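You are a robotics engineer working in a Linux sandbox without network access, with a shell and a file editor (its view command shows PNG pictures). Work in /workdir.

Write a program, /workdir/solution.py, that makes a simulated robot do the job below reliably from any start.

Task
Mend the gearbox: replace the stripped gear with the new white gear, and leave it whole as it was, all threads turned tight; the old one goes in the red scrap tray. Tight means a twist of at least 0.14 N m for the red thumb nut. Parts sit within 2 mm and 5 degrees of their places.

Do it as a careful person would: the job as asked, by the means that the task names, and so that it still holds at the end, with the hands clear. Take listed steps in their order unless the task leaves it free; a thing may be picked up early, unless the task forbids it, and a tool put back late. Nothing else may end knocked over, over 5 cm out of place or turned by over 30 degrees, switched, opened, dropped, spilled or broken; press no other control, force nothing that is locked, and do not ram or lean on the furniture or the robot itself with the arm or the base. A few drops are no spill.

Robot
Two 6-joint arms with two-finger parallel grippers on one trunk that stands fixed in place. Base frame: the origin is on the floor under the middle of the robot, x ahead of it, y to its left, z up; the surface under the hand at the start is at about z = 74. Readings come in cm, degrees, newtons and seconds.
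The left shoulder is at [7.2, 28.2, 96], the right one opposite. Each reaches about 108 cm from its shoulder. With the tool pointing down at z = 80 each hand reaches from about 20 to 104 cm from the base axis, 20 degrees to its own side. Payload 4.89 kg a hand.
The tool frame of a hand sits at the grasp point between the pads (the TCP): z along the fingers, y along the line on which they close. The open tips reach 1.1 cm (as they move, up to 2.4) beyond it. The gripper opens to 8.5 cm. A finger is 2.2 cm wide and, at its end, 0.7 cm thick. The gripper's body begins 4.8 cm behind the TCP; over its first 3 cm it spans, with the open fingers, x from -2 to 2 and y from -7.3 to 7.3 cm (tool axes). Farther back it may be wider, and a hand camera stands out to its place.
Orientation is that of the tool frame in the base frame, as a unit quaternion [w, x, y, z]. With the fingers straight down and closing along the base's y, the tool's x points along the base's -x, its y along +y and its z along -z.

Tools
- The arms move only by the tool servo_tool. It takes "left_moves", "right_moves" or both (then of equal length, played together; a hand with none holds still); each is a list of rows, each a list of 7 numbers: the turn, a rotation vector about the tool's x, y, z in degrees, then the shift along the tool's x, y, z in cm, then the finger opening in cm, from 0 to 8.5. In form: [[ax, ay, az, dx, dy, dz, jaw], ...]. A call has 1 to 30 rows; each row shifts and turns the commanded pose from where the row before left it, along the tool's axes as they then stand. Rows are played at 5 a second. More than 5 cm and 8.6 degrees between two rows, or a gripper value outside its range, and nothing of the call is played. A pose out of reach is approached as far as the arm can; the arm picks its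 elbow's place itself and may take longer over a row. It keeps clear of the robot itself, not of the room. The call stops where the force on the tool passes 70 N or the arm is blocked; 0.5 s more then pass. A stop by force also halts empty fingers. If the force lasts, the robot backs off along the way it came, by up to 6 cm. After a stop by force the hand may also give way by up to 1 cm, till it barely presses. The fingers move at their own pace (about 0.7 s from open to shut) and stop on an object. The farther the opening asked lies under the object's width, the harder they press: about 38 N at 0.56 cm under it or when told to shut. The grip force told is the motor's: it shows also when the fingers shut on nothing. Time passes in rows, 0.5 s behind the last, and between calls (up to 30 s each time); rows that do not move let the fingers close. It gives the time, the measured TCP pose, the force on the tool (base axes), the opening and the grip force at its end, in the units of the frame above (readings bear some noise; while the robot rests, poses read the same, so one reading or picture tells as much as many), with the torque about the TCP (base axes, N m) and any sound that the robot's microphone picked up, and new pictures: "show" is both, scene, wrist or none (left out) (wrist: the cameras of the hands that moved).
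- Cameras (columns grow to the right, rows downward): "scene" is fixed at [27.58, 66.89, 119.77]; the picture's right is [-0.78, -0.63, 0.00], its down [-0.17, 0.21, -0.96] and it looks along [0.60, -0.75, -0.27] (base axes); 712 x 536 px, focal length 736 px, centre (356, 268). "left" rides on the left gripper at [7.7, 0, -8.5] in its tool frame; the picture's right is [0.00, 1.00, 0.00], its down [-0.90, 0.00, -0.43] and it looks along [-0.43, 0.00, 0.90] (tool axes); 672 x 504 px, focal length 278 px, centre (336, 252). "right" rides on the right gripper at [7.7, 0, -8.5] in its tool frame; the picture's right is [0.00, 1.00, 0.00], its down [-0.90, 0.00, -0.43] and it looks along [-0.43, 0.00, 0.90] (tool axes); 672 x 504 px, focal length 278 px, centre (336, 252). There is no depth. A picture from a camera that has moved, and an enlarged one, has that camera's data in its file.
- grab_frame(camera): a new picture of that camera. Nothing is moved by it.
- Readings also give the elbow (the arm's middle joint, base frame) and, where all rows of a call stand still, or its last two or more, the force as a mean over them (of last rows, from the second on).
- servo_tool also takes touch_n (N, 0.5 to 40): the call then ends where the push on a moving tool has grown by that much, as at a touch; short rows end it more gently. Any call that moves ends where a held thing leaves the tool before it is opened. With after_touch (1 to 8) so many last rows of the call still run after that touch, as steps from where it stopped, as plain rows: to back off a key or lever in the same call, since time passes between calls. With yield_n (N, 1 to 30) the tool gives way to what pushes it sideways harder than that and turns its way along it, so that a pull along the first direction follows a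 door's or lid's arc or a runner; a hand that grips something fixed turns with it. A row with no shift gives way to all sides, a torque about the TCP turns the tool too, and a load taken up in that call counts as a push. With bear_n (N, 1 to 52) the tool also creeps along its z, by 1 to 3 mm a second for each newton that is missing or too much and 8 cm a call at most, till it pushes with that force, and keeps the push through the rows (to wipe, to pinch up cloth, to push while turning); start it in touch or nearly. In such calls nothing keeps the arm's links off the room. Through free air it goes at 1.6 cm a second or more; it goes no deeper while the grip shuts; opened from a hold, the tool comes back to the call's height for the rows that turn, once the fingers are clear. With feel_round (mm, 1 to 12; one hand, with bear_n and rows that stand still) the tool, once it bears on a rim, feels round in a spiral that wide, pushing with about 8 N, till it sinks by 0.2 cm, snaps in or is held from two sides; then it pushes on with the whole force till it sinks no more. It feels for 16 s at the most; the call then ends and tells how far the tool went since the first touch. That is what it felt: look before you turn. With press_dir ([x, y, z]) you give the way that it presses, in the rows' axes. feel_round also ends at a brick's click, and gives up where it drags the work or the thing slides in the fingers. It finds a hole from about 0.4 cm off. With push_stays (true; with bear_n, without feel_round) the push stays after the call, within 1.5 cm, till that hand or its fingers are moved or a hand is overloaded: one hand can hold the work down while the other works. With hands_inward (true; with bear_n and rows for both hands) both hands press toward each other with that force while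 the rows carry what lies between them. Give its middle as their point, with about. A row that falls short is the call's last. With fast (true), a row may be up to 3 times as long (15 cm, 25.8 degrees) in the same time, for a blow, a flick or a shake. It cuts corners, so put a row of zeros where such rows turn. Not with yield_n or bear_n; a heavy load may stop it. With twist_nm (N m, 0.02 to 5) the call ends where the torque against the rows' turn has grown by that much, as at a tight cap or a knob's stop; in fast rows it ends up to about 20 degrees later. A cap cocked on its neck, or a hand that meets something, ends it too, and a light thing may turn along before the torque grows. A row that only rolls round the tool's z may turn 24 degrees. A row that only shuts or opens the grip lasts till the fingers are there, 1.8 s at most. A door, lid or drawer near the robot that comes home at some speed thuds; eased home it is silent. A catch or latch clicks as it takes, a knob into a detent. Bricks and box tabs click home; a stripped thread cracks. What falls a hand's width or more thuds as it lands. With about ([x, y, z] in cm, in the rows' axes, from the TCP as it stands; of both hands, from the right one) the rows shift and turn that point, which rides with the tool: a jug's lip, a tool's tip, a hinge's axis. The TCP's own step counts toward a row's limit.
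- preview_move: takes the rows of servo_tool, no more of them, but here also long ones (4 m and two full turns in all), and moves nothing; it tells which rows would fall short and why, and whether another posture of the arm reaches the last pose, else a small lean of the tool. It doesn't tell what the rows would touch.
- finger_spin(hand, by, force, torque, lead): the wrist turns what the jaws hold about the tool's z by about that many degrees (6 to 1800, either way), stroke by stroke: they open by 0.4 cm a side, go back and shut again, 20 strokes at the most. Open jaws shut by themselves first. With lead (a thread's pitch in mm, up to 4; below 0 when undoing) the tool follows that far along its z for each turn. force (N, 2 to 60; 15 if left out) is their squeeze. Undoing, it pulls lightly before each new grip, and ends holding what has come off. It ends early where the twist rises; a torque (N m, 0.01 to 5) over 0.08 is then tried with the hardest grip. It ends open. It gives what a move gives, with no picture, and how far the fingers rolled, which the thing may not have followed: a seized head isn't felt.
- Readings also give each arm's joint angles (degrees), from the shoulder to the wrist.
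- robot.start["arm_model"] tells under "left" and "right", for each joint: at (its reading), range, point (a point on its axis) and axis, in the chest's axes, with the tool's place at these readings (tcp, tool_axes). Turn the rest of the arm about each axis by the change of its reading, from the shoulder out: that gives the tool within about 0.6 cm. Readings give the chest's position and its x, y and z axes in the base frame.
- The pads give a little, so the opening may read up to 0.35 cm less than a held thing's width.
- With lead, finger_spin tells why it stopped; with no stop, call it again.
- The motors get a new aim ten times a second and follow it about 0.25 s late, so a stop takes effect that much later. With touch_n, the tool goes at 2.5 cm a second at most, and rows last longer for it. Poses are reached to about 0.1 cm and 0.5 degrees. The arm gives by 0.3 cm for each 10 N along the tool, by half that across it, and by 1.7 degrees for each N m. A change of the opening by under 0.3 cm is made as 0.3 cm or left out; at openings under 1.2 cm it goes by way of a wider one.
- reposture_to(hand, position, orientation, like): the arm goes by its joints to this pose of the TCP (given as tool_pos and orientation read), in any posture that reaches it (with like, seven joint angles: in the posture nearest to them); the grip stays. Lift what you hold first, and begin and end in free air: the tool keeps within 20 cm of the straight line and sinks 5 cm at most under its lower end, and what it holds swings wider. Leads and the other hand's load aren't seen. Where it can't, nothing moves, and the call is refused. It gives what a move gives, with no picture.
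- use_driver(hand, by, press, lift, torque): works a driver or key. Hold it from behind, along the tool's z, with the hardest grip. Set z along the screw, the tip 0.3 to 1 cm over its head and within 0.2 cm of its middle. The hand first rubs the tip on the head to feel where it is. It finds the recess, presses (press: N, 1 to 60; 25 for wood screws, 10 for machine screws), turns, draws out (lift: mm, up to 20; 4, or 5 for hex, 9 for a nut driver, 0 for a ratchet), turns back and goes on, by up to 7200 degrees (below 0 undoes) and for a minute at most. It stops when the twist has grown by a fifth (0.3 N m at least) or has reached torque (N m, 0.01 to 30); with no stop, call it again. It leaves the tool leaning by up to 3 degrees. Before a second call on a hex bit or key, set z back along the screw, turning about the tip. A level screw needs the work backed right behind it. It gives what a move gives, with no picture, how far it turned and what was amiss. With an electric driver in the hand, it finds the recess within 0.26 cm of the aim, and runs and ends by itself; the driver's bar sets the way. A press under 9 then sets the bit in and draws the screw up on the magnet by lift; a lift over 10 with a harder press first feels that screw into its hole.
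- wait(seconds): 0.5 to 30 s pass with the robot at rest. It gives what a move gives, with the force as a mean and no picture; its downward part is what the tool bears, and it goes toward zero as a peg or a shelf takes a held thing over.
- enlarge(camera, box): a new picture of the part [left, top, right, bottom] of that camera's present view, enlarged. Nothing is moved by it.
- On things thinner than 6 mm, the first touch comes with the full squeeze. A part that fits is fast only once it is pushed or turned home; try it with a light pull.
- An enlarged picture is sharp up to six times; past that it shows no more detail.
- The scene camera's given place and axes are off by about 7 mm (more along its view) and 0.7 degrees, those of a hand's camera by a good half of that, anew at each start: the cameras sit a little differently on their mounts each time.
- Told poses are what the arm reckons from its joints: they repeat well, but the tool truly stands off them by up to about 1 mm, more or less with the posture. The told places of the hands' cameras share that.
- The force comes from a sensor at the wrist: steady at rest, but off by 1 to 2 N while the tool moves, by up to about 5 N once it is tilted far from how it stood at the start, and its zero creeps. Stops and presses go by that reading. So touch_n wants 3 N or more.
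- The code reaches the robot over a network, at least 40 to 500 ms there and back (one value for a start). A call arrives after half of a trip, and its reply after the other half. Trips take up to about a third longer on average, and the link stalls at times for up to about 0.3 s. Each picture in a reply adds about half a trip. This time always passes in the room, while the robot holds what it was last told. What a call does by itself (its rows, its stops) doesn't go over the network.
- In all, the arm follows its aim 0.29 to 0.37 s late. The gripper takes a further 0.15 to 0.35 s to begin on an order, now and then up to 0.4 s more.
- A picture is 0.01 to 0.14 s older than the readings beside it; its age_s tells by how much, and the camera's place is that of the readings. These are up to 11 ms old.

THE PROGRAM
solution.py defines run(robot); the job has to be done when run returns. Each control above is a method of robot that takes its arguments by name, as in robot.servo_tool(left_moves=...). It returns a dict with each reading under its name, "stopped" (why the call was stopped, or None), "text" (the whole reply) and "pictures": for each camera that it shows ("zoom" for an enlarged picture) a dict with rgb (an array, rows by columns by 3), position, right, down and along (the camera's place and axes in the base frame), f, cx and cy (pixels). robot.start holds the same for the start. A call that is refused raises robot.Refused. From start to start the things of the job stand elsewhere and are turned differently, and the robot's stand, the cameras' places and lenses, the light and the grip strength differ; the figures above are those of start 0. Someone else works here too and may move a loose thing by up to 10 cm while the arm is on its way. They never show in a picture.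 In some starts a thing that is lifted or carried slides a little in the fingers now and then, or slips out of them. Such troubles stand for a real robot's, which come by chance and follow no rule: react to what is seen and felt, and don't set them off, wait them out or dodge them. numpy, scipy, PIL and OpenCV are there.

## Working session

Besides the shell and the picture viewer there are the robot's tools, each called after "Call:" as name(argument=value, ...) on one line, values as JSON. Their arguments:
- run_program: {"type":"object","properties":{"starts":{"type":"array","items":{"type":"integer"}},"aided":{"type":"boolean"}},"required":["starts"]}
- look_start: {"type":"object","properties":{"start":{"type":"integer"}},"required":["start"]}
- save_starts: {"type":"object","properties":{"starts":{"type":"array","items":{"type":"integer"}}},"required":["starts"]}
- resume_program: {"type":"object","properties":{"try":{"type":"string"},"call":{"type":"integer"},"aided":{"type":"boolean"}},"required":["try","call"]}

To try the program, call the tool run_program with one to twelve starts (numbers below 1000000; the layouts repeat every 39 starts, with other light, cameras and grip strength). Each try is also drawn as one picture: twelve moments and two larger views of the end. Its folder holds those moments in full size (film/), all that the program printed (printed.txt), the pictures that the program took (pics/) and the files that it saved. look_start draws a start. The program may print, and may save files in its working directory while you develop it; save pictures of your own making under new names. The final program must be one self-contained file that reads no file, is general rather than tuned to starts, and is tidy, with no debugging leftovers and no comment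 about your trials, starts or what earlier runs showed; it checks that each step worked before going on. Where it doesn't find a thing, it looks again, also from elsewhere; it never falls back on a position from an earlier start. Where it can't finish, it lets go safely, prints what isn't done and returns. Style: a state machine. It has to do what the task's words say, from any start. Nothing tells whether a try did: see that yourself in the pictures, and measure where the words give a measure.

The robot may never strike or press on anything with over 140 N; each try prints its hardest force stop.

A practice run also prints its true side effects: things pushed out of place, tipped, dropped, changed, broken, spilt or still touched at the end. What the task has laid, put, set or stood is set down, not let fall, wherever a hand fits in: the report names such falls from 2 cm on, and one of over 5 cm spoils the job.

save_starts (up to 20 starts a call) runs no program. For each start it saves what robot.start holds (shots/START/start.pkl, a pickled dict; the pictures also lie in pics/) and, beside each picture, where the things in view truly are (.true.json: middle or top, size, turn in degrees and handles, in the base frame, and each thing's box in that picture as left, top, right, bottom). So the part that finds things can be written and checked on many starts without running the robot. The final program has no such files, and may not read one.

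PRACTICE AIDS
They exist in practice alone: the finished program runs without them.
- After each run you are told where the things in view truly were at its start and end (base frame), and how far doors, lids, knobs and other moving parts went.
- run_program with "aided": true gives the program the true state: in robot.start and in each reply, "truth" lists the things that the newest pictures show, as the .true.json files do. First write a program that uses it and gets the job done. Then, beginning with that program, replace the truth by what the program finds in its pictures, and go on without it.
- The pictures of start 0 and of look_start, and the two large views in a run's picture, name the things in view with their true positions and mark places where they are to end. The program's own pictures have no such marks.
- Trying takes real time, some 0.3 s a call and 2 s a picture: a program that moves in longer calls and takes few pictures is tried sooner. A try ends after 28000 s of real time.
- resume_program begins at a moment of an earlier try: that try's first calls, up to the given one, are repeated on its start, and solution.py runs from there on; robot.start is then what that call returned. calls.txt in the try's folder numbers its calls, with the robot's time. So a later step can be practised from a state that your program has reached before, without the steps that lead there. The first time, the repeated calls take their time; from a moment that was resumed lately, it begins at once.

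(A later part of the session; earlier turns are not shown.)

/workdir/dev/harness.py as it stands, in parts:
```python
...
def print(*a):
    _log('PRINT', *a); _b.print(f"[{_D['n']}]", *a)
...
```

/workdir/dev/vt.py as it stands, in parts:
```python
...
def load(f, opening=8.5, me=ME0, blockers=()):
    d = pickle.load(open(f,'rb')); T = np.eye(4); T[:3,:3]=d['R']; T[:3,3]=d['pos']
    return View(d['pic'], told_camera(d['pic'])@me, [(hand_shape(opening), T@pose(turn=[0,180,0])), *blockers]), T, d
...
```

Call:
run_program(starts=[39,44,45,47,48,52,55,56,57,60,61,62])

```text
start 39: the program ran to its end; ended at 1068 s after 426 calls; force stops 0; side effects: none; picture: runs/021_start39/film.png
truly, at the start (base frame, cm): gearbox cover middle [80.5, 3.9, 84.2], turned -90.0 degrees; white gear middle [71.6, -9.6, 76.0], turned -30.0 degrees; green gear middle [80.5, 3.0, 82.2], turned -90.0 degrees; yellow output gear middle [80.5, -0.3, 84.1], turned -90.0 degrees; red thumb nut middle [80.5, 12.0, 84.6], turned -90.0 degrees; red thumb nut middle [80.5, -4.2, 84.6], turned -90.0 degrees; stripped gear middle [80.5, 6.4, 81.3], turned -90.0 degrees; red scrap tray top [87.5, -17.5, 75.6], turned -90.0 degrees
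truly, at the end (base frame, cm): gearbox cover middle [80.6, 3.9, 84.2], turned -90.0 degrees; white gear middle [80.5, 6.4, 81.3], turned -21.0 degrees; green gear middle [80.5, 3.0, 82.2], turned 6.0 degrees; yellow output gear middle [80.5, -0.3, 84.1], turned -91.0 degrees; red thumb nut middle [80.5, 12.0, 84.6], turned -20.0 degrees; red thumb nut middle [80.5, -4.2, 84.6], turned -81.0 degrees; stripped gear middle [87.4, -17.5, 76.4], turned -90.0 degrees; red scrap tray top [87.5, -17.5, 75.6], turned -90.0 degrees
insert: the green gear left the fingers
The thumb nut at the motor end is tight at 0.28 N m.
The thumb nut at the output end is tight at 0.31 N m.
The gearbox is mended, and the stripped gear lies in the scrap tray.

start 44: the program ran to its end; ended at 982 s after 411 calls; force stops 0; side effects: none; picture: runs/021_start44/film.png
truly, at the start (base frame, cm): gearbox cover middle [75.5, 3.9, 84.2], turned -90.0 degrees; white gear middle [64.7, -19.3, 75.5], turned 131.0 degrees; green gear middle [75.5, 3.0, 82.2], turned -90.0 degrees; yellow output gear middle [75.5, -0.3, 84.1], turned -90.0 degrees; red thumb nut middle [75.5, 12.0, 84.6], turned -90.0 degrees; red thumb nut middle [75.5, -4.2, 84.6], turned -90.0 degrees; stripped gear middle [75.5, 6.4, 81.3], turned -90.0 degrees; red scrap tray top [82.5, -17.5, 75.6], turned -90.0 degrees; red scrap tray middle [82.5, -17.5, 76.3], turned -90.0 degrees; gearbox bed middle [75.5, 3.9, 80.2], turned -90.0 degrees; gearbox board middle [82.5, 4.0, 75.1], turned -90.0 degrees; red shop rag middle [74.7, -46.4, 75.9], its own corners [[72.0, -46.1, 74.1], [67.8, -42.6, 77.1], [68.8, -48.9, 77.4], [84.9, -54.3, 74.1]], 26% lying open
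truly, at the end (base frame, cm): gearbox cover middle [75.6, 3.9, 84.2], turned -90.0 degrees; white gear middle [75.5, 6.4, 81.3], turned 136.0 degrees; green gear middle [75.5, 3.0, 82.2], turned 94.0 degrees; yellow output gear middle [75.5, -0.3, 84.1], turned -93.0 degrees; red thumb nut middle [75.5, 12.0, 84.6], turned -116.0 degrees; red thumb nut middle [75.5, -4.2, 84.6], turned -78.0 degrees; stripped gear middle [82.4, -17.7, 76.4], turned -89.0 degrees; red scrap tray top [82.5, -17.5, 75.6], turned -90.0 degrees
The thumb nut at the motor end is tight at 0.30 N m.
The thumb nut at the output end is tight at 0.27 N m.
The gearbox is mended, and the stripped gear lies in the scrap tray.

start 45: the program ran to its end; ended at 1117 s after 464 calls; force stops 0; side effects: none; picture: runs/021_start45/film.png
truly, at the start (base frame, cm): gearbox cover middle [85.5, 3.9, 84.2], turned -90.0 degrees; white gear middle [78.7, -18.4, 76.0], turned -116.0 degrees; green gear middle [85.5, 3.0, 82.2], turned -90.0 degrees; yellow output gear middle [85.5, -0.3, 84.1], turned -90.0 degrees; red thumb nut middle [85.5, 12.0, 84.6], turned -90.0 degrees; red thumb nut middle [85.5, -4.2, 84.6], turned -90.0 degrees; stripped gear middle [85.5, 6.4, 81.3], turned -90.0 degrees; red scrap tray top [91.1, -14.2, 75.6], turned -180.0 degrees; gearbox bed middle [85.5, 3.9, 80.2], turned -90.0 degrees; red scrap tray middle [91.1, -14.2, 76.3], turned -180.0 degrees
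truly, at the end (base frame, cm): gearbox cover middle [85.5, 3.8, 84.2], turned -90.0 degrees; white gear middle [85.5, 6.3, 81.3], turned 169.0 degrees; green gear middle [85.5, 3.0, 82.2], turned 94.0 degrees; yellow output gear middle [85.5, -0.3, 84.1], turned -94.0 degrees; red thumb nut middle [85.5, 12.0, 84.6], turned -14.0 degrees; red thumb nut middle [85.5, -4.2, 84.6], turned -133.0 degrees; stripped gear middle [91.0, -14.3, 76.4], turned -87.0 degrees; red scrap tray top [91.1, -14.2, 75.6], turned 180.0 degrees
lift: the white gear left the fingers
The thumb nut at the motor end is tight at 0.26 N m.
The thumb nut at the output end is tight at 0.25 N m.
The gearbox is mended, and the stripped gear lies in the scrap tray.

start 47: the program ran to its end; ended at 1147 s after 464 calls; force stops 0; side effects: none; picture: runs/021_start47/film.png
truly, at the start (base frame, cm): gearbox cover middle [85.5, -1.1, 84.2], turned -90.0 degrees; white gear middle [77.0, -18.0, 76.0], turned -66.0 degrees; green gear middle [85.5, -2.0, 82.2], turned -90.0 degrees; yellow output gear middle [85.5, -5.3, 84.1], turned -90.0 degrees; red thumb nut middle [85.5, 7.0, 84.6], turned -90.0 degrees; red thumb nut middle [85.5, -9.2, 84.6], turned -90.0 degrees; stripped gear middle [85.5, 1.4, 81.3], turned -90.0 degrees; red scrap tray top [88.9, -20.0, 75.6], turned -141.0 degrees; gearbox bed middle [85.5, -1.1, 80.2], turned -90.0 degrees
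truly, at the end (base frame, cm): gearbox cover middle [85.5, -1.0, 84.2], turned -91.0 degrees; white gear middle [85.5, 1.4, 81.3], turned 100.0 degrees; green gear middle [85.5, -2.0, 82.2], turned -62.0 degrees; yellow output gear middle [85.5, -5.3, 84.1], turned -89.0 degrees; red thumb nut middle [85.5, 7.0, 84.6], turned -112.0 degrees; red thumb nut middle [85.5, -9.2, 84.6], turned 44.0 degrees; stripped gear middle [88.9, -19.9, 76.4], turned -84.0 degrees; red scrap tray top [88.9, -20.0, 75.6], turned -141.0 degrees
grasp: the fingers did not close on the green gear
approach: the green gear was not seen where it had been
The thumb nut at the motor end is tight at 0.24 N m.
The thumb nut at the output end is tight at 0.25 N m.
The gearbox is mended, and the stripped gear lies in the scrap tray.

start 48: the program ran to its end; ended at 1118 s after 413 calls; force stops 0; side effects: none; picture: runs/021_start48/film.png
truly, at the start (base frame, cm): gearbox cover middle [75.5, 3.9, 84.2], turned -90.0 degrees; white gear middle [64.8, -18.0, 75.6], turned -164.0 degrees; green gear middle [75.5, 3.0, 82.2], turned -90.0 degrees; yellow output gear middle [75.5, -0.3, 84.1], turned -90.0 degrees; red thumb nut middle [75.5, 12.0, 84.6], turned -90.0 degrees; red thumb nut middle [75.5, -4.2, 84.6], turned -90.0 degrees; stripped gear middle [75.5, 6.4, 81.3], turned -90.0 degrees; red scrap tray top [82.5, -17.5, 75.6], turned -90.0 degrees; gearbox bed middle [75.5, 3.9, 80.2], turned -90.0 degrees; red scrap tray middle [82.5, -17.5, 76.3], turned -90.0 degrees
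truly, at the end (base frame, cm): gearbox cover middle [75.5, 4.0, 84.2], turned -90.0 degrees; white gear middle [75.5, 6.4, 81.3], turned -167.0 degrees; green gear middle [75.5, 3.0, 82.2], turned 94.0 degrees; yellow output gear middle [75.5, -0.3, 84.1], turned -92.0 degrees; red thumb nut middle [75.5, 12.0, 84.6], turned -143.0 degrees; red thumb nut middle [75.5, -4.2, 84.6], turned 103.0 degrees; stripped gear middle [82.4, -17.6, 76.4], turned -90.0 degrees; red scrap tray top [82.5, -17.5, 75.6], turned -90.0 degrees
The thumb nut at the motor end is tight at 0.31 N m.
The thumb nut at the output end is tight at 0.26 N m.
The gearbox is mended, and the stripped gear lies in the scrap tray.

start 52: the program ran to its end; ended at 1089 s after 436 calls; force stops 0; side effects: none; picture: runs/021_start52/film.png
truly, at the start (base frame, cm): gearbox cover middle [75.5, 3.9, 84.2], turned -90.0 degrees; white gear middle [65.1, -16.3, 75.6], turned -101.0 degrees; green gear middle [75.5, 3.0, 82.2], turned -90.0 degrees; yellow output gear middle [75.5, -0.3, 84.1], turned -90.0 degrees; red thumb nut middle [75.5, 12.0, 84.6], turned -90.0 degrees; red thumb nut middle [75.5, -4.2, 84.6], turned -90.0 degrees; stripped gear middle [75.5, 6.4, 81.3], turned -90.0 degrees; red scrap tray top [82.5, -17.5, 75.6], turned -90.0 degrees; gearbox bed middle [75.5, 3.9, 80.2], turned -90.0 degrees; gearbox board middle [82.5, 4.0, 75.1], turned -90.0 degrees
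truly, at the end (base frame, cm): gearbox cover middle [75.6, 3.9, 84.2], turned -90.0 degrees; white gear middle [75.5, 6.4, 81.3], turned -100.0 degrees; green gear middle [75.5, 3.0, 82.2], turned -7.0 degrees; yellow output gear middle [75.5, -0.3, 84.1], turned -53.0 degrees; red thumb nut middle [75.5, 12.0, 84.6], turned -105.0 degrees; red thumb nut middle [75.5, -4.2, 84.6], turned 103.0 degrees; stripped gear middle [82.4, -17.6, 76.4], turned -90.0 degrees; red scrap tray top [82.5, -17.5, 75.6], turned -90.0 degrees
park: the green gear left the fingers
insert: the yellow gear left the fingers
The thumb nut at the motor end is tight at 0.24 N m.
The thumb nut at the output end is tight at 0.29 N m.
The gearbox is mended, and the stripped gear lies in the scrap tray.

start 55: the program ran to its end; ended at 1117 s after 423 calls; force stops 0; side effects: none; picture: runs/021_start55/film.png
truly, at the start (base frame, cm): gearbox cover middle [70.5, -1.1, 84.2], turned -90.0 degrees; white gear middle [67.7, -27.6, 76.0], turned 177.0 degrees; green gear middle [70.5, -2.0, 82.2], turned -90.0 degrees; yellow output gear middle [70.5, -5.3, 84.1], turned -90.0 degrees; red thumb nut middle [70.5, 7.0, 84.6], turned -90.0 degrees; red thumb nut middle [70.5, -9.2, 84.6], turned -90.0 degrees; stripped gear middle [70.5, 1.4, 81.3], turned -90.0 degrees; red scrap tray top [77.5, -22.5, 75.6], turned -90.0 degrees; gearbox bed middle [70.5, -1.1, 80.2], turned -90.0 degrees; red scrap tray middle [77.5, -22.5, 76.3], turned -90.0 degrees
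truly, at the end (base frame, cm): gearbox cover middle [70.6, -1.0, 84.2], turned -90.0 degrees; white gear middle [70.5, 1.4, 81.3], turned -180.0 degrees; green gear middle [70.5, -1.9, 82.2], turned 77.0 degrees; yellow output gear middle [70.5, -5.3, 84.1], turned -84.0 degrees; red thumb nut middle [70.5, 7.0, 84.6], turned -19.0 degrees; red thumb nut middle [70.5, -9.2, 84.6], turned -48.0 degrees; stripped gear middle [77.4, -22.5, 76.4], turned -89.0 degrees; red scrap tray top [77.5, -22.5, 75.6], turned -90.0 degrees
grasp: the fingers did not close on the cover
The thumb nut at the motor end is tight at 0.24 N m.
The thumb nut at the output end is tight at 0.25 N m.
The gearbox is mended, and the stripped gear lies in the scrap tray.

start 56: the program ran to its end; ended at 986 s after 413 calls; force stops 0; side effects: none; picture: runs/021_start56/film.png
truly, at the start (base frame, cm): gearbox cover middle [70.5, -1.1, 84.2], turned -90.0 degrees; white gear middle [64.9, -24.6, 76.0], turned -42.0 degrees; green gear middle [70.5, -2.0, 82.2], turned -90.0 degrees; yellow output gear middle [70.5, -5.3, 84.1], turned -90.0 degrees; red thumb nut middle [70.5, 7.0, 84.6], turned -90.0 degrees; red thumb nut middle [70.5, -9.2, 84.6], turned -90.0 degrees; stripped gear middle [70.5, 1.4, 81.3], turned -90.0 degrees; red scrap tray top [77.5, -22.5, 75.6], turned -90.0 degrees; gearbox bed middle [70.5, -1.1, 80.2], turned -90.0 degrees; red scrap tray middle [77.5, -22.5, 76.3], turned -90.0 degrees; gearbox board middle [77.5, -1.0, 75.1], turned -90.0 degrees; red shop rag middle [69.7, -51.4, 75.9], its own corners [[67.0, -51.1, 74.1], [62.8, -47.6, 77.1], [63.8, -53.9, 77.4], [79.9, -59.3, 74.1]], 26% lying open
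truly, at the end (base frame, cm): gearbox cover middle [70.5, -1.0, 84.2], turned -90.0 degrees; white gear middle [70.5, 1.3, 81.3], turned -45.0 degrees; green gear middle [70.5, -2.0, 82.2], turned 97.0 degrees; yellow output gear middle [70.5, -5.3, 84.1], turned -95.0 degrees; red thumb nut middle [70.5, 7.0, 84.6], turned -24.0 degrees; red thumb nut middle [70.5, -9.2, 84.6], turned -47.0 degrees; stripped gear middle [77.2, -22.3, 76.4], turned -90.0 degrees; red scrap tray top [77.5, -22.5, 75.6], turned -90.0 degrees
The thumb nut at the motor end is tight at 0.28 N m.
The thumb nut at the output end is tight at 0.27 N m.
The gearbox is mended, and the stripped gear lies in the scrap tray.

start 57: the program ran to its end; ended at 1127 s after 485 calls; force stops 0; side effects: none; picture: runs/021_start57/film.png
truly, at the start (base frame, cm): gearbox cover middle [85.5, 3.9, 84.2], turned -90.0 degrees; white gear middle [78.8, -10.0, 76.0], turned 0.0 degrees; green gear middle [85.5, 3.0, 82.2], turned -90.0 degrees; yellow output gear middle [85.5, -0.3, 84.1], turned -90.0 degrees; red thumb nut middle [85.5, 12.0, 84.6], turned -90.0 degrees; red thumb nut middle [85.5, -4.2, 84.6], turned -90.0 degrees; stripped gear middle [85.5, 6.4, 81.3], turned -90.0 degrees; red scrap tray top [92.5, -17.5, 75.6], turned -90.0 degrees
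truly, at the end (base frame, cm): gearbox cover middle [85.5, 4.0, 84.2], turned -90.0 degrees; white gear middle [85.6, 6.4, 81.3], turned 90.0 degrees; green gear middle [85.5, 3.0, 82.2], turned 89.0 degrees; yellow output gear middle [85.5, -0.3, 84.1], turned -90.0 degrees; red thumb nut middle [85.5, 12.0, 84.6], turned -52.0 degrees; red thumb nut middle [85.5, -4.2, 84.6], turned -170.0 degrees; stripped gear middle [92.7, -17.5, 76.4], turned -91.0 degrees; red scrap tray top [92.5, -17.5, 75.6], turned -90.0 degrees
insert: the cover did not go home
The thumb nut at the motor end is tight at 0.31 N m.
The thumb nut at the output end is tight at 0.27 N m.
The gearbox is mended, and the stripped gear lies in the scrap tray.

start 60: the program ran to its end; ended at 937 s after 413 calls; force stops 0; side effects: none; picture: runs/021_start60/film.png
truly, at the start (base frame, cm): gearbox cover middle [80.5, 3.9, 84.2], turned -90.0 degrees; white gear middle [79.1, 21.2, 76.0], turned 128.0 degrees; green gear middle [80.5, 3.0, 82.2], turned -90.0 degrees; yellow output gear middle [80.5, -0.3, 84.1], turned -90.0 degrees; red thumb nut middle [80.5, 12.0, 84.6], turned -90.0 degrees; red thumb nut middle [80.5, -4.2, 84.6], turned -90.0 degrees; stripped gear middle [80.5, 6.4, 81.3], turned -90.0 degrees; red scrap tray top [87.5, -17.5, 75.6], turned -90.0 degrees
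truly, at the end (base frame, cm): gearbox cover middle [80.5, 3.9, 84.2], turned -90.0 degrees; white gear middle [80.5, 6.3, 81.3], turned -137.0 degrees; green gear middle [80.5, 3.0, 82.2], turned 177.0 degrees; yellow output gear middle [80.5, -0.3, 84.1], turned -91.0 degrees; red thumb nut middle [80.5, 12.0, 84.6], turned -110.0 degrees; red thumb nut middle [80.5, -4.2, 84.6], turned -170.0 degrees; stripped gear middle [87.4, -17.5, 76.4], turned -89.0 degrees; red scrap tray top [87.5, -17.5, 75.6], turned -90.0 degrees
The thumb nut at the motor end is tight at 0.27 N m.
The thumb nut at the output end is tight at 0.34 N m.
The gearbox is mended, and the stripped gear lies in the scrap tray.

start 61: the program ran to its end; ended at 1030 s after 415 calls; force stops 0; side effects: none; picture: runs/021_start61/film.png
truly, at the start (base frame, cm): gearbox cover middle [75.5, -1.1, 84.2], turned -90.0 degrees; white gear middle [62.7, -18.4, 74.8], turned -61.0 degrees; green gear middle [75.5, -2.0, 82.2], turned -90.0 degrees; yellow output gear middle [75.5, -5.3, 84.1], turned -90.0 degrees; red thumb nut middle [75.5, 7.0, 84.6], turned -90.0 degrees; red thumb nut middle [75.5, -9.2, 84.6], turned -90.0 degrees; stripped gear middle [75.5, 1.4, 81.3], turned -90.0 degrees; red scrap tray top [82.5, -22.5, 75.6], turned -90.0 degrees; red scrap tray middle [82.5, -22.5, 76.3], turned -90.0 degrees; gearbox bed middle [75.5, -1.1, 80.2], turned -90.0 degrees
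truly, at the end (base frame, cm): gearbox cover middle [75.5, -1.0, 84.2], turned -90.0 degrees; white gear middle [75.5, 1.4, 81.3], turned -47.0 degrees; green gear middle [75.5, -2.0, 82.2], turned 85.0 degrees; yellow output gear middle [75.5, -5.3, 84.1], turned -87.0 degrees; red thumb nut middle [75.5, 7.0, 84.6], turned -25.0 degrees; red thumb nut middle [75.5, -9.2, 84.6], turned -70.0 degrees; stripped gear middle [82.5, -22.2, 76.4], turned -90.0 degrees; red scrap tray top [82.5, -22.5, 75.6], turned -90.0 degrees
approach: the yellow gear was not seen where it had been
The thumb nut at the motor end is tight at 0.29 N m.
The thumb nut at the output end is tight at 0.26 N m.
The gearbox is mended, and the stripped gear lies in the scrap tray.

start 62: the program ran to its end; ended at 986 s after 408 calls; force stops 0; side effects: none; picture: runs/021_start62/film.png
truly, at the start (base frame, cm): gearbox cover middle [80.5, -6.1, 84.2], turned -90.0 degrees; white gear middle [68.1, -27.0, 74.8], turned 124.0 degrees; green gear middle [80.5, -6.9, 82.2], turned -90.0 degrees; yellow output gear middle [80.5, -10.3, 84.1], turned -90.0 degrees; red thumb nut middle [80.5, 2.0, 84.6], turned -90.0 degrees; red thumb nut middle [80.5, -14.2, 84.6], turned -90.0 degrees; stripped gear middle [80.5, -3.6, 81.3], turned -90.0 degrees; red scrap tray top [87.5, -27.5, 75.6], turned -90.0 degrees; red scrap tray middle [87.5, -27.5, 76.3], turned -90.0 degrees; red shop rag middle [79.8, -56.4, 75.9], its own corners [[77.1, -56.0, 74.1], [72.9, -52.6, 77.1], [73.8, -58.9, 77.4], [89.9, -64.3, 74.1]], 26% lying open; gearbox bed middle [80.5, -6.1, 80.2], turned -90.0 degrees
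truly, at the end (base frame, cm): gearbox cover middle [80.6, -6.0, 84.2], turned -90.0 degrees; white gear middle [80.6, -3.6, 81.3], turned 125.0 degrees; green gear middle [80.5, -6.9, 82.2], turned 99.0 degrees; yellow output gear middle [80.5, -10.3, 84.1], turned -95.0 degrees; red thumb nut middle [80.5, 2.1, 84.6], turned -25.0 degrees; red thumb nut middle [80.5, -14.1, 84.6], turned -46.0 degrees; stripped gear middle [87.5, -27.4, 76.4], turned -89.0 degrees; red scrap tray top [87.5, -27.5, 75.6], turned -90.0 degrees
The thumb nut at the motor end is tight at 0.26 N m.
The thumb nut at the output end is tight at 0.26 N m.
The gearbox is mended, and the stripped gear lies in the scrap tray.
```

View /workdir/runs/021_start57/film.png

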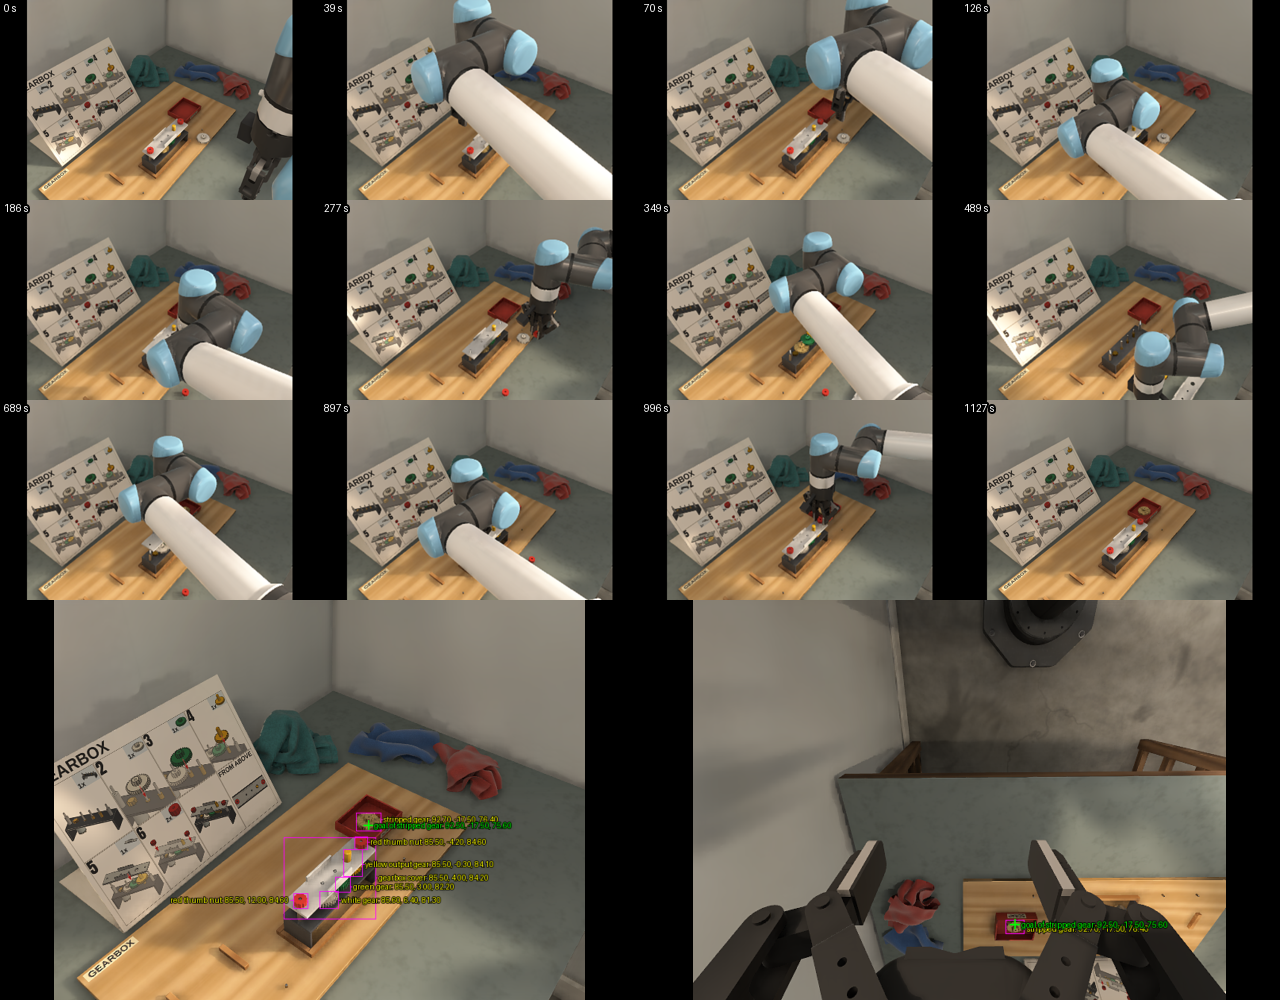

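```bash
cd /workdir; ls runs/021_start57 | head; sed -n 270,400p runs/021_start57/calls.txt | cut -c1-150 | head -130
```

```text
calls.txt
film
film.png
pics
printed.txt
solution.py
270 676.9 s servo_tool
271 678.7 s servo_tool
272 681.3 s servo_tool
273 683.4 s servo_tool
274 683.6 s enlarge
275 686.5 s servo_tool
276 686.6 s enlarge
277 687.2 s enlarge
278 689.4 s servo_tool
279 690.8 s servo_tool
280 694.6 s servo_tool
281 696.1 s servo_tool
282 696.2 s enlarge
283 698.3 s servo_tool
284 700.0 s servo_tool
285 700.1 s enlarge
286 702.1 s servo_tool
287 703.8 s servo_tool
288 703.9 s enlarge
289 705.9 s servo_tool
290 707.6 s servo_tool
291 707.7 s enlarge
292 709.6 s servo_tool
293 711.5 s servo_tool
294 711.6 s enlarge
295 713.6 s servo_tool
296 715.1 s servo_tool
297 715.2 s enlarge
298 717.2 s servo_tool
299 719.1 s servo_tool
300 719.2 s enlarge
301 721.2 s servo_tool
302 722.9 s servo_tool
303 723.0 s enlarge
304 724.9 s servo_tool
305 726.6 s servo_tool
306 726.7 s enlarge
307 728.7 s servo_tool
308 730.2 s servo_tool
309 730.3 s enlarge
310 732.3 s servo_tool
311 733.9 s servo_tool
312 734.0 s enlarge
313 735.9 s servo_tool
314 737.8 s servo_tool
315 737.9 s enlarge
316 741.6 s servo_tool
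317 744.0 s servo_tool
318 745.9 s servo_tool
319 746.0 s enlarge
320 749.2 s servo_tool
321 751.2 s servo_tool
322 752.4 s servo_tool
323 754.3 s servo_tool
324 754.4 s enlarge
325 764.4 s servo_tool
326 765.8 s servo_tool
327 767.5 s servo_tool
328 767.6 s enlarge
329 777.8 s servo_tool
330 780.6 s servo_tool
331 783.0 s servo_tool
332 785.5 s servo_tool
333 787.7 s servo_tool
334 787.8 s enlarge
335 790.6 s servo_tool
336 790.7 s enlarge
337 791.4 s enlarge
338 793.6 s servo_tool
339 795.0 s servo_tool
340 799.5 s servo_tool
341 800.9 s servo_tool
342 802.9 s servo_tool
343 803.0 s enlarge
344 803.6 s enlarge
345 807.7 s servo_tool
346 809.5 s servo_tool
347 809.6 s enlarge
348 818.5 s servo_tool
349 821.2 s servo_tool
350 823.2 s servo_tool
351 825.8 s servo_tool
352 827.9 s servo_tool
353 828.0 s enlarge
354 832.1 s servo_tool
355 832.2 s enlarge
356 832.8 s enlarge
357 835.1 s servo_tool
358 836.5 s servo_tool
359 839.5 s servo_tool
360 840.9 s servo_tool
361 842.8 s servo_tool
362 842.9 s enlarge
363 843.6 s enlarge
364 846.2 s servo_tool
365 849.0 s servo_tool
366 850.9 s servo_tool
367 854.5 s servo_tool
368 855.9 s servo_tool
369 860.4 s servo_tool
370 862.4 s servo_tool
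371 866.0 s servo_tool
372 867.3 s servo_tool
373 871.9 s servo_tool
374 873.9 s servo_tool
375 877.8 s servo_tool
376 879.2 s servo_tool
377 883.8 s servo_tool
378 885.7 s servo_tool
379 889.3 s servo_tool
380 890.6 s servo_tool
381 895.2 s servo_tool
382 897.0 s servo_tool
383 900.6 s servo_tool
384 901.9 s servo_tool
385 906.5 s servo_tool
386 908.5 s servo_tool
387 912.5 s servo_tool
388 913.9 s servo_tool
389 918.5 s servo_tool
390 920.2 s servo_tool
391 926.4 s servo_tool
392 927.7 s servo_tool
393 932.1 s servo_tool
394 933.2 s wait
395 934.3 s wait
396 935.4 s wait
397 936.5 s wait
398 937.6 s wait
399 939.6 s servo_tool
```

```bash
cd /workdir && ls runs/021_start57/pics | sed -n 1,400p | grep -E "^(27[0-9]|28[0-9]|30[0-9]|31[0-9]|33[0-9])" | grep png | tr '\n' ' '; cat dev/sh.py
```

```text
270_zoom.png 277_zoom.png 279_zoom.png 280_zoom.png 286_zoom.png 287_zoom.png 300_zoom.png 307_zoom.png 308_zoom.png 311_zoom.png 317_zoom.png 319_zoom.png 332_zoom.png 335_zoom.png 338_zoom.png import sys,cv2,numpy as np
# sh.py cols run:f,f,f run:f ...
ims=[]
for a in sys.argv[2:]:
    r,fs=a.split(':')
    for f in fs.split(','):
        im=cv2.imread(f'/workdir/runs/{r}/f{int(f):03d}.jpg'); cv2.putText(im,r,(5,495),0,0.7,(255,255,255),2); ims.append(im)
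c=int(sys.argv[1])
while len(ims)%c: ims.append(ims[0]*0)
im=np.vstack([np.hstack(ims[i:i+c]) for i in range(0,len(ims),c)]); W=min(1600,im.shape[1])
cv2.imwrite('/tmp/a.jpg',cv2.resize(im,(W,im.shape[0]*W//im.shape[1]),interpolation=cv2.INTER_AREA))
```

```bash
cd /workdir && ls runs/021_start57/pics | grep png | wc -l; grep -c "enlarge\|grab" runs/021_start57/calls.txt; python - <<'EOF'
import glob,cv2,numpy as np
fs=sorted(glob.glob('/workdir/runs/021_start57/pics/*.png'))
fs=[f for f in fs if not f.split('/')[-1].startswith('000')]
calls=[l.split() for l in open('/workdir/runs/021_start57/calls.txt') if 'enlarge' in l or 'grab' in l]
print(len(fs),len(calls), fs[-1], calls[-1])
m={int(c[0]):f for c,f in zip(calls,fs)}
ims=[]
for k in (276,277,282,315,336,337):
    im=cv2.imread(m[k]); cv2.putText(im,str(k),(5,30),0,1,(255,255,255),2); ims.append(im); print(k,m[k])
im=np.vstack([np.hstack(ims[:3]),np.hstack(ims[3:])]); cv2.imwrite('/tmp/a.jpg',cv2.resize(im,(1600,800),interpolation=cv2.INTER_AREA))
EOF
```

```text
120
117
117 117 /workdir/runs/021_start57/pics/537_zoom.png ['484', '1123.2', 's', 'enlarge']
276 /workdir/runs/021_start57/pics/319_zoom.png
277 /workdir/runs/021_start57/pics/320_zoom.png
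282 /workdir/runs/021_start57/pics/326_zoom.png
315 /workdir/runs/021_start57/pics/360_zoom.png
336 /workdir/runs/021_start57/pics/382_zoom.png
337 /workdir/runs/021_start57/pics/383_zoom.png
```

View /tmp/a.jpg

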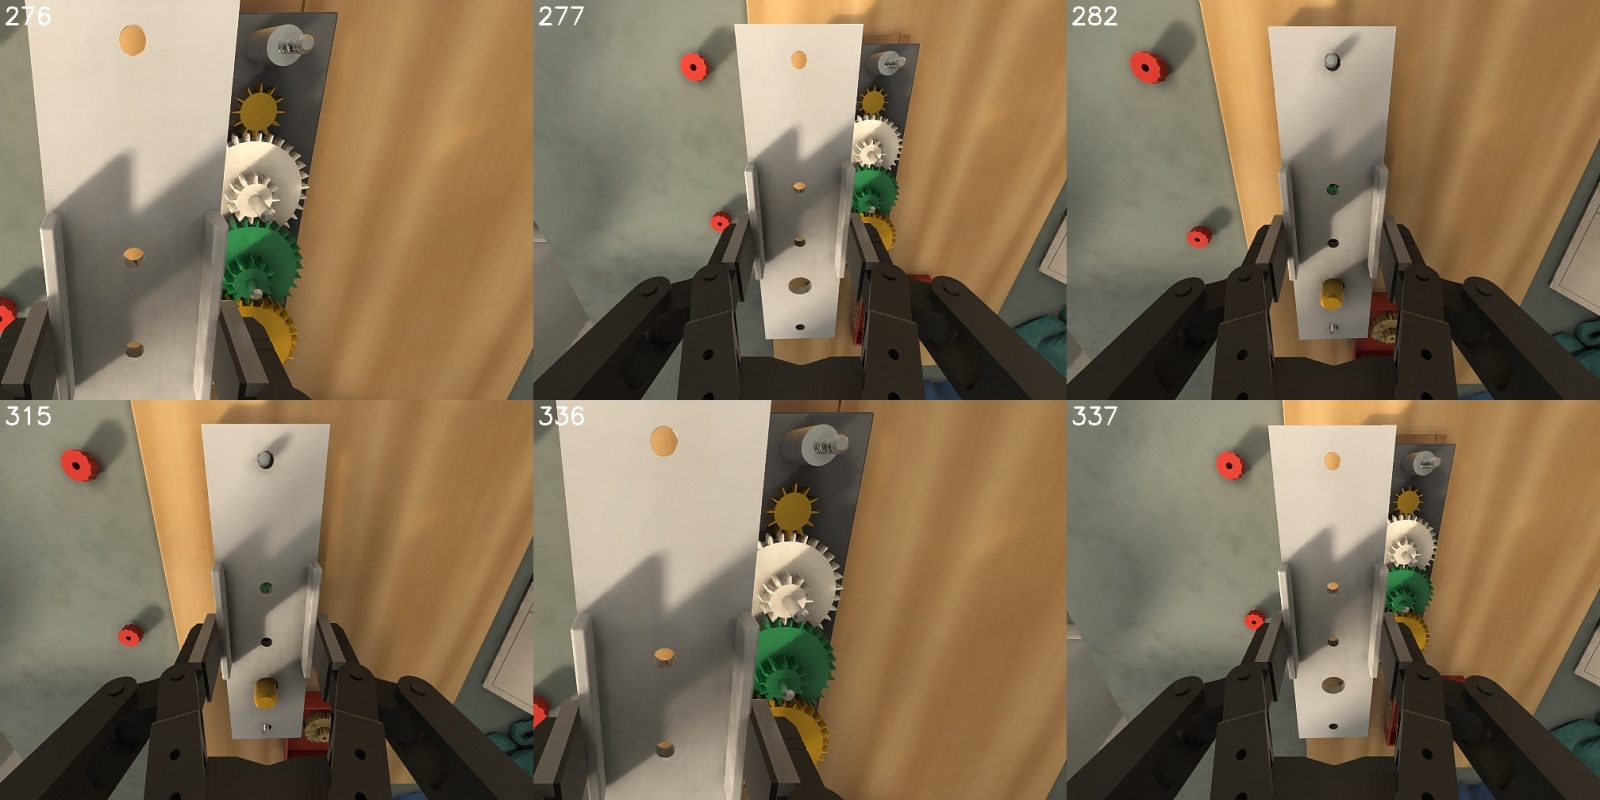

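```bash
cd /workdir && python - <<'EOF'
import glob,cv2,numpy as np,json
fs=sorted(glob.glob('/workdir/runs/021_start57/pics/*.png'))
fs=[f for f in fs if not f.split('/')[-1].startswith('000')]
calls=[l.split() for l in open('/workdir/runs/021_start57/calls.txt') if 'enlarge' in l or 'grab' in l]
m={int(c[0]):f for c,f in zip(calls,fs)}
for k in sorted(m):
    if 270<k<346:
        d=json.load(open(m[k][:-4]+'.json')); print(k,{a:np.round(d[a],3).tolist() for a in d if a in('position','along','right')})
ims=[]
for k in (282,291,303,315,344):
    im=cv2.imread(m[k])[:,236:436].copy(); cv2.putText(im,str(k),(5,30),0,1,(255,255,255),2); ims.append(im)
im=np.hstack(ims); cv2.imwrite('/tmp/a.jpg',cv2.resize(im,None,fx=1.7,fy=1.7,interpolation=cv2.INTER_CUBIC))
EOF
```

```text
274 {'position': [61.29, 11.61, 98.0], 'right': [1.0, 0.001, 0.028], 'along': [0.026, -0.427, -0.904]}
276 {'position': [80.57, 11.61, 98.02], 'right': [1.0, -0.0, 0.003], 'along': [0.003, -0.424, -0.906]}
277 {'position': [80.56, 11.62, 98.03], 'right': [1.0, -0.0, 0.003], 'along': [0.003, -0.424, -0.906]}
282 {'position': [85.53, 11.54, 95.23], 'right': [1.0, -0.002, 0.004], 'along': [0.003, -0.427, -0.904]}
285 {'position': [85.59, 11.63, 95.28], 'right': [1.0, -0.002, 0.0], 'along': [-0.0, -0.426, -0.904]}
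288 {'position': [85.61, 11.72, 95.27], 'right': [1.0, -0.001, 0.001], 'along': [-0.0, -0.427, -0.904]}
291 {'position': [85.45, 11.66, 95.24], 'right': [1.0, -0.002, 0.002], 'along': [0.001, -0.431, -0.902]}
294 {'position': [85.63, 11.51, 95.28], 'right': [1.0, -0.002, -0.003], 'along': [-0.003, -0.426, -0.905]}
297 {'position': [85.67, 11.61, 95.27], 'right': [1.0, 0.0, -0.004], 'along': [-0.003, -0.426, -0.904]}
300 {'position': [85.66, 11.74, 95.27], 'right': [1.0, -0.002, -0.003], 'along': [-0.004, -0.427, -0.904]}
303 {'position': [85.4, 11.73, 95.26], 'right': [1.0, -0.001, 0.004], 'along': [0.003, -0.427, -0.904]}
306 {'position': [85.38, 11.58, 95.28], 'right': [1.0, -0.002, 0.004], 'along': [0.003, -0.427, -0.904]}
309 {'position': [85.46, 11.48, 95.28], 'right': [1.0, -0.001, 0.003], 'along': [0.002, -0.426, -0.905]}
312 {'position': [85.67, 11.48, 95.3], 'right': [1.0, -0.002, 0.002], 'along': [0.001, -0.426, -0.904]}
315 {'position': [85.73, 11.55, 95.31], 'right': [1.0, -0.001, 0.003], 'along': [0.002, -0.427, -0.904]}
319 {'position': [59.59, 11.62, 88.02], 'right': [1.0, -0.001, -0.001], 'along': [-0.001, -0.425, -0.905]}
324 {'position': [59.6, 11.56, 90.13], 'right': [1.0, -0.001, -0.0], 'along': [-0.001, -0.426, -0.905]}
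328 {'position': [59.27, 11.61, 90.08], 'right': [1.0, -0.001, 0.024], 'along': [0.021, -0.429, -0.903]}
334 {'position': [59.36, 11.66, 98.09], 'right': [1.0, -0.001, 0.023], 'along': [0.021, -0.428, -0.903]}
336 {'position': [80.62, 11.62, 98.09], 'right': [1.0, 0.006, -0.008], 'along': [-0.004, -0.423, -0.906]}
337 {'position': [80.62, 11.61, 98.08], 'right': [1.0, 0.006, -0.008], 'along': [-0.004, -0.423, -0.906]}
343 {'position': [85.53, 11.66, 99.41], 'right': [1.0, -0.003, 0.002], 'along': [-0.0, -0.423, -0.906]}
344 {'position': [85.53, 11.66, 99.4], 'right': [1.0, -0.003, 0.001], 'along': [-0.0, -0.423, -0.906]}
```

View /tmp/a.jpg

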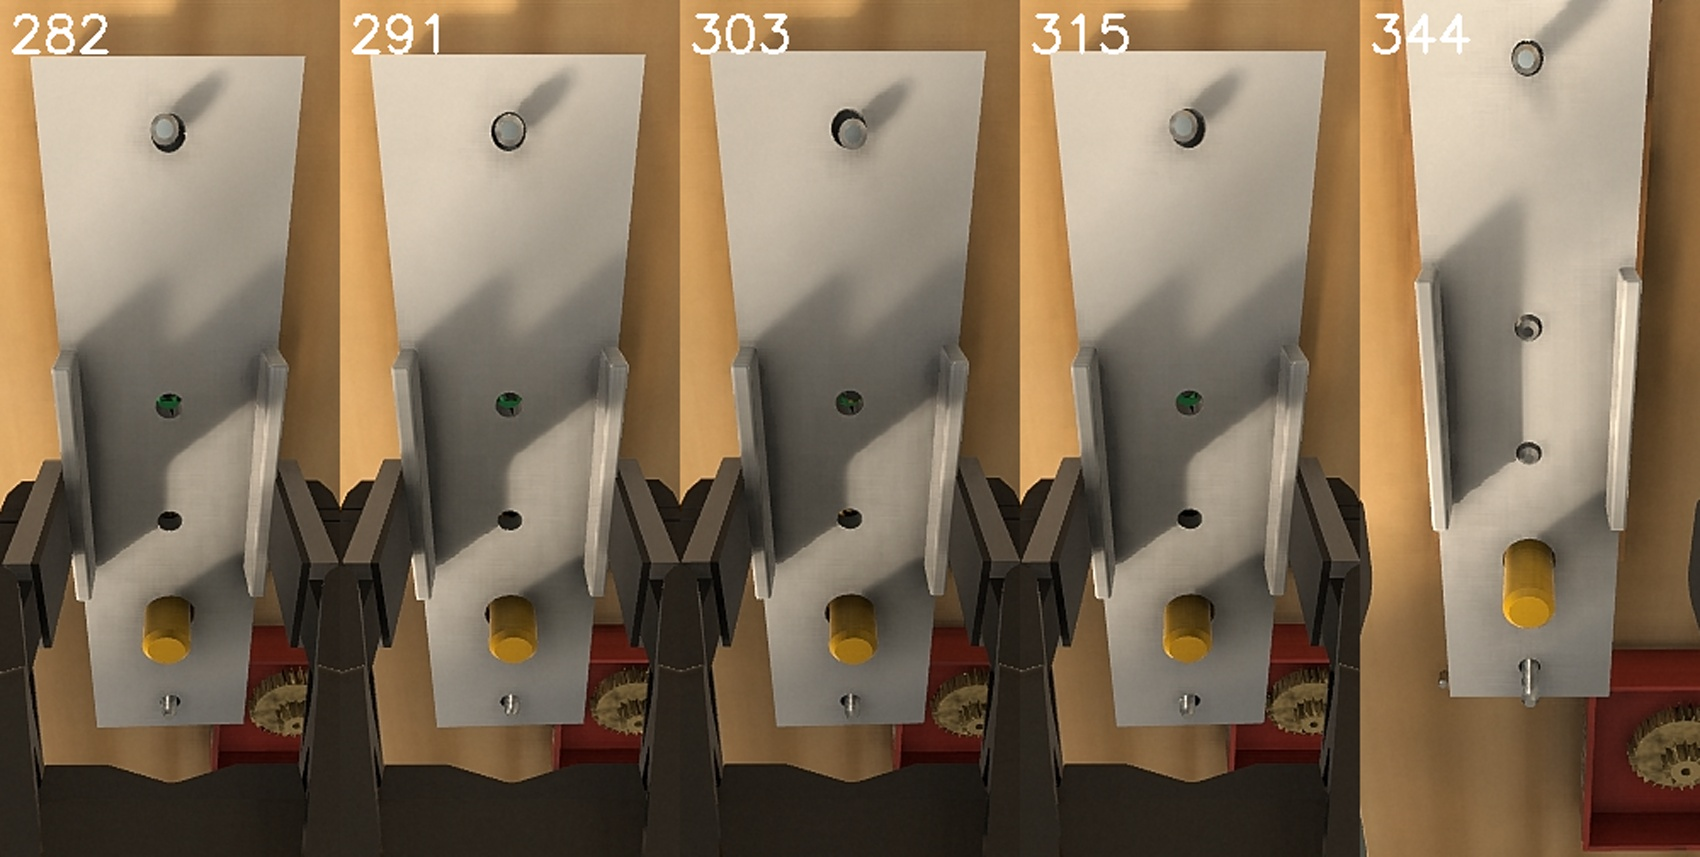

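```bash
cd /workdir && cat > dev/pics.py <<'EOF'
import sys,glob,cv2,numpy as np,json
run=sys.argv[1]
fs=sorted(glob.glob(f'/workdir/runs/{run}/pics/*.png'))
fs=[f for f in fs if not f.split('/')[-1].startswith('000')]
calls=[l.split() for l in open(f'/workdir/runs/{run}/calls.txt') if 'enlarge' in l or 'grab' in l]
m={int(c[0]):f for c,f in zip(calls,fs)}
if '-' in sys.argv[2]:
    a,b=map(int,sys.argv[2].split('-'))
    for k in sorted(m):
        if a<=k<=b:
            d=json.load(open(m[k][:-4]+'.json')); print(k,np.round(d['position'],1).tolist(),end='; ')
else:
    ims=[]
    for k in map(int,sys.argv[2].split(',')):
        im=cv2.imread(m[k]); cv2.putText(im,str(k),(5,30),0,1,(255,255,255),2); ims.append(im)
    while len(ims)%3: ims.append(ims[0]*0)
    im=np.vstack([np.hstack(ims[i:i+3]) for i in range(0,len(ims),3)])
    cv2.imwrite('/tmp/a.jpg',cv2.resize(im,(1500,im.shape[0]*1500//im.shape[1]),interpolation=cv2.INTER_AREA))
EOF
python dev/pics.py 021_start55 110-310
```

```text
111 [58.1, -16.6, 90.2]; 114 [70.4, -8.7, 98.5]; 115 [70.4, -8.7, 98.5]; 121 [70.4, -8.8, 98.1]; 124 [46.6, -8.8, 88.0]; 129 [46.7, -8.7, 90.1]; 132 [70.5, 2.4, 98.5]; 133 [70.5, 2.4, 98.5]; 139 [70.5, 2.4, 99.2]; 142 [56.5, 5.7, 89.2]; 147 [56.3, 5.8, 91.2]; 151 [70.4, 5.7, 97.4]; 152 [70.4, 5.7, 97.4]; 158 [70.4, 5.7, 98.9]; 161 [52.5, -7.3, 89.0]; 166 [52.4, -7.3, 91.0]; 170 [70.4, -6.3, 96.5]; 171 [70.4, -6.3, 96.5]; 177 [70.4, -6.3, 98.9]; 180 [77.3, -30.3, 91.6]; 185 [77.3, -30.3, 92.5]; 189 [68.1, -35.2, 92.2]; 195 [68.3, -35.2, 98.8]; 197 [65.5, -6.2, 98.9]; 198 [65.5, -6.3, 98.9]; 203 [70.6, -6.2, 93.0]; 206 [71.0, -6.0, 93.4]; 211 [71.5, -5.5, 97.7]; 212 [71.5, -5.5, 97.7]; 216 [54.2, -22.6, 91.0]; 222 [54.3, -22.6, 99.0]; 224 [65.4, 5.7, 98.9]; 225 [65.4, 5.7, 98.9]; 231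 [70.4, 5.8, 98.2]; 232 [70.4, 5.8, 98.2]; 235 [56.6, 5.6, 91.2]; 241 [57.2, 5.6, 99.0]; 243 [65.4, 2.5, 99.0]; 244 [65.4, 2.5, 99.0]; 250 [70.4, 2.4, 99.3]; 251 [70.4, 2.4, 99.3]; 254 [46.3, 6.7, 90.1]; 259 [46.4, 6.7, 85.4]; 260 [46.4, 6.7, 85.4]; 264 [48.2, 15.8, 90.1]; 270 [48.0, 15.9, 97.9]; 272 [65.5, 6.6, 98.0]; 273 [65.5, 6.6, 98.0]; 279 [70.5, 6.7, 99.2]; 280 [70.5, 6.7, 99.2]; 283 [55.8, 14.6, 90.1]; 289 [55.8, 14.5, 98.0]; 291 [65.5, -0.8, 98.0]; 292 [65.5, -0.8, 98.0]; 298 [70.5, -0.7, 100.4]; 299 [70.5, -0.7, 100.4]; 
```

```bash
cd /workdir && cp solution.py final_candidate.py && md5sum solution.py && grep -n "#" solution.py | grep -v "^[0-9]*:# ---" | cut -c1-150; grep -n "open(\|truth\|pickle\|import " solution.py
```

```text
105305bf27aaa1b0fe2795caa53aa625  solution.py
100:        self.period = period  # the yaw after which it looks the same; 0 if it always does
104:        self.flip = None  # the half turn after which it looks much the same from its other side
203:# The gearbox's frame: the origin under the middle of the bed, x towards the motor.
371:# name: (hue, how far from it, least and most saturation)
644:SLACK = 1.0  # how much wider than a part the fingers open
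656:        self.load, self.grip, self.width = None, np.eye(4), 0.0  # the held part, its pose in the hand, its width
680:    # Reach
709:    # Moving
791:    # Holding
819:    # Seeing
859:LEAST_LEAN, MOST_LEAN = -40, 70  # how far a hand may lean close to the table: camera down, camera up
876:        self.hand_yaw = 0 if x >= 0 else 180  # fingers across the box, camera over its middle
887:        z = self.finger_z if abs(aside) < 2.5 else 0.15  # beyond its ribs the cover is thin
917:ATTEMPTS, SETBACKS = 18, 60  # how often a step may fail: for one part, and in the whole job
918:LIKE_ENOUGH = 0.6  # the share of its outline that a thing has to show to be recognised
920:# Where a hand goes to look over the table: ahead, to its own side, above the table, and its yaw.
923:SLEWS = (0, 30, -30, 60, -60)  # the ways in which a hand may lean, counted from its arm's heading
925:# The poses from which a camera sights a nut: yaw, lean, and the hand's place as seen from the nut.
929:# Shifts to try, in turn, when a bore lands beside its pin.
981:    # What is known
1039:    # Planning
1088:        most = MOST_LEAN - 6 * (part.shape is NUT)  # a nut is so low that the wrist would touch the table
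1141:    # Moving
1177:    # Looking
1299:    # States: getting ready
1344:    # States: taking a part
1463:    # States: putting a part
1601:    # States: ending
8:import collections
9:import contextlib
10:import itertools
12:import cv2
13:import numpy as np
14:from scipy.optimize import least_squares
15:from scipy.spatial import cKDTree
16:from scipy.spatial.transform import Rotation
```

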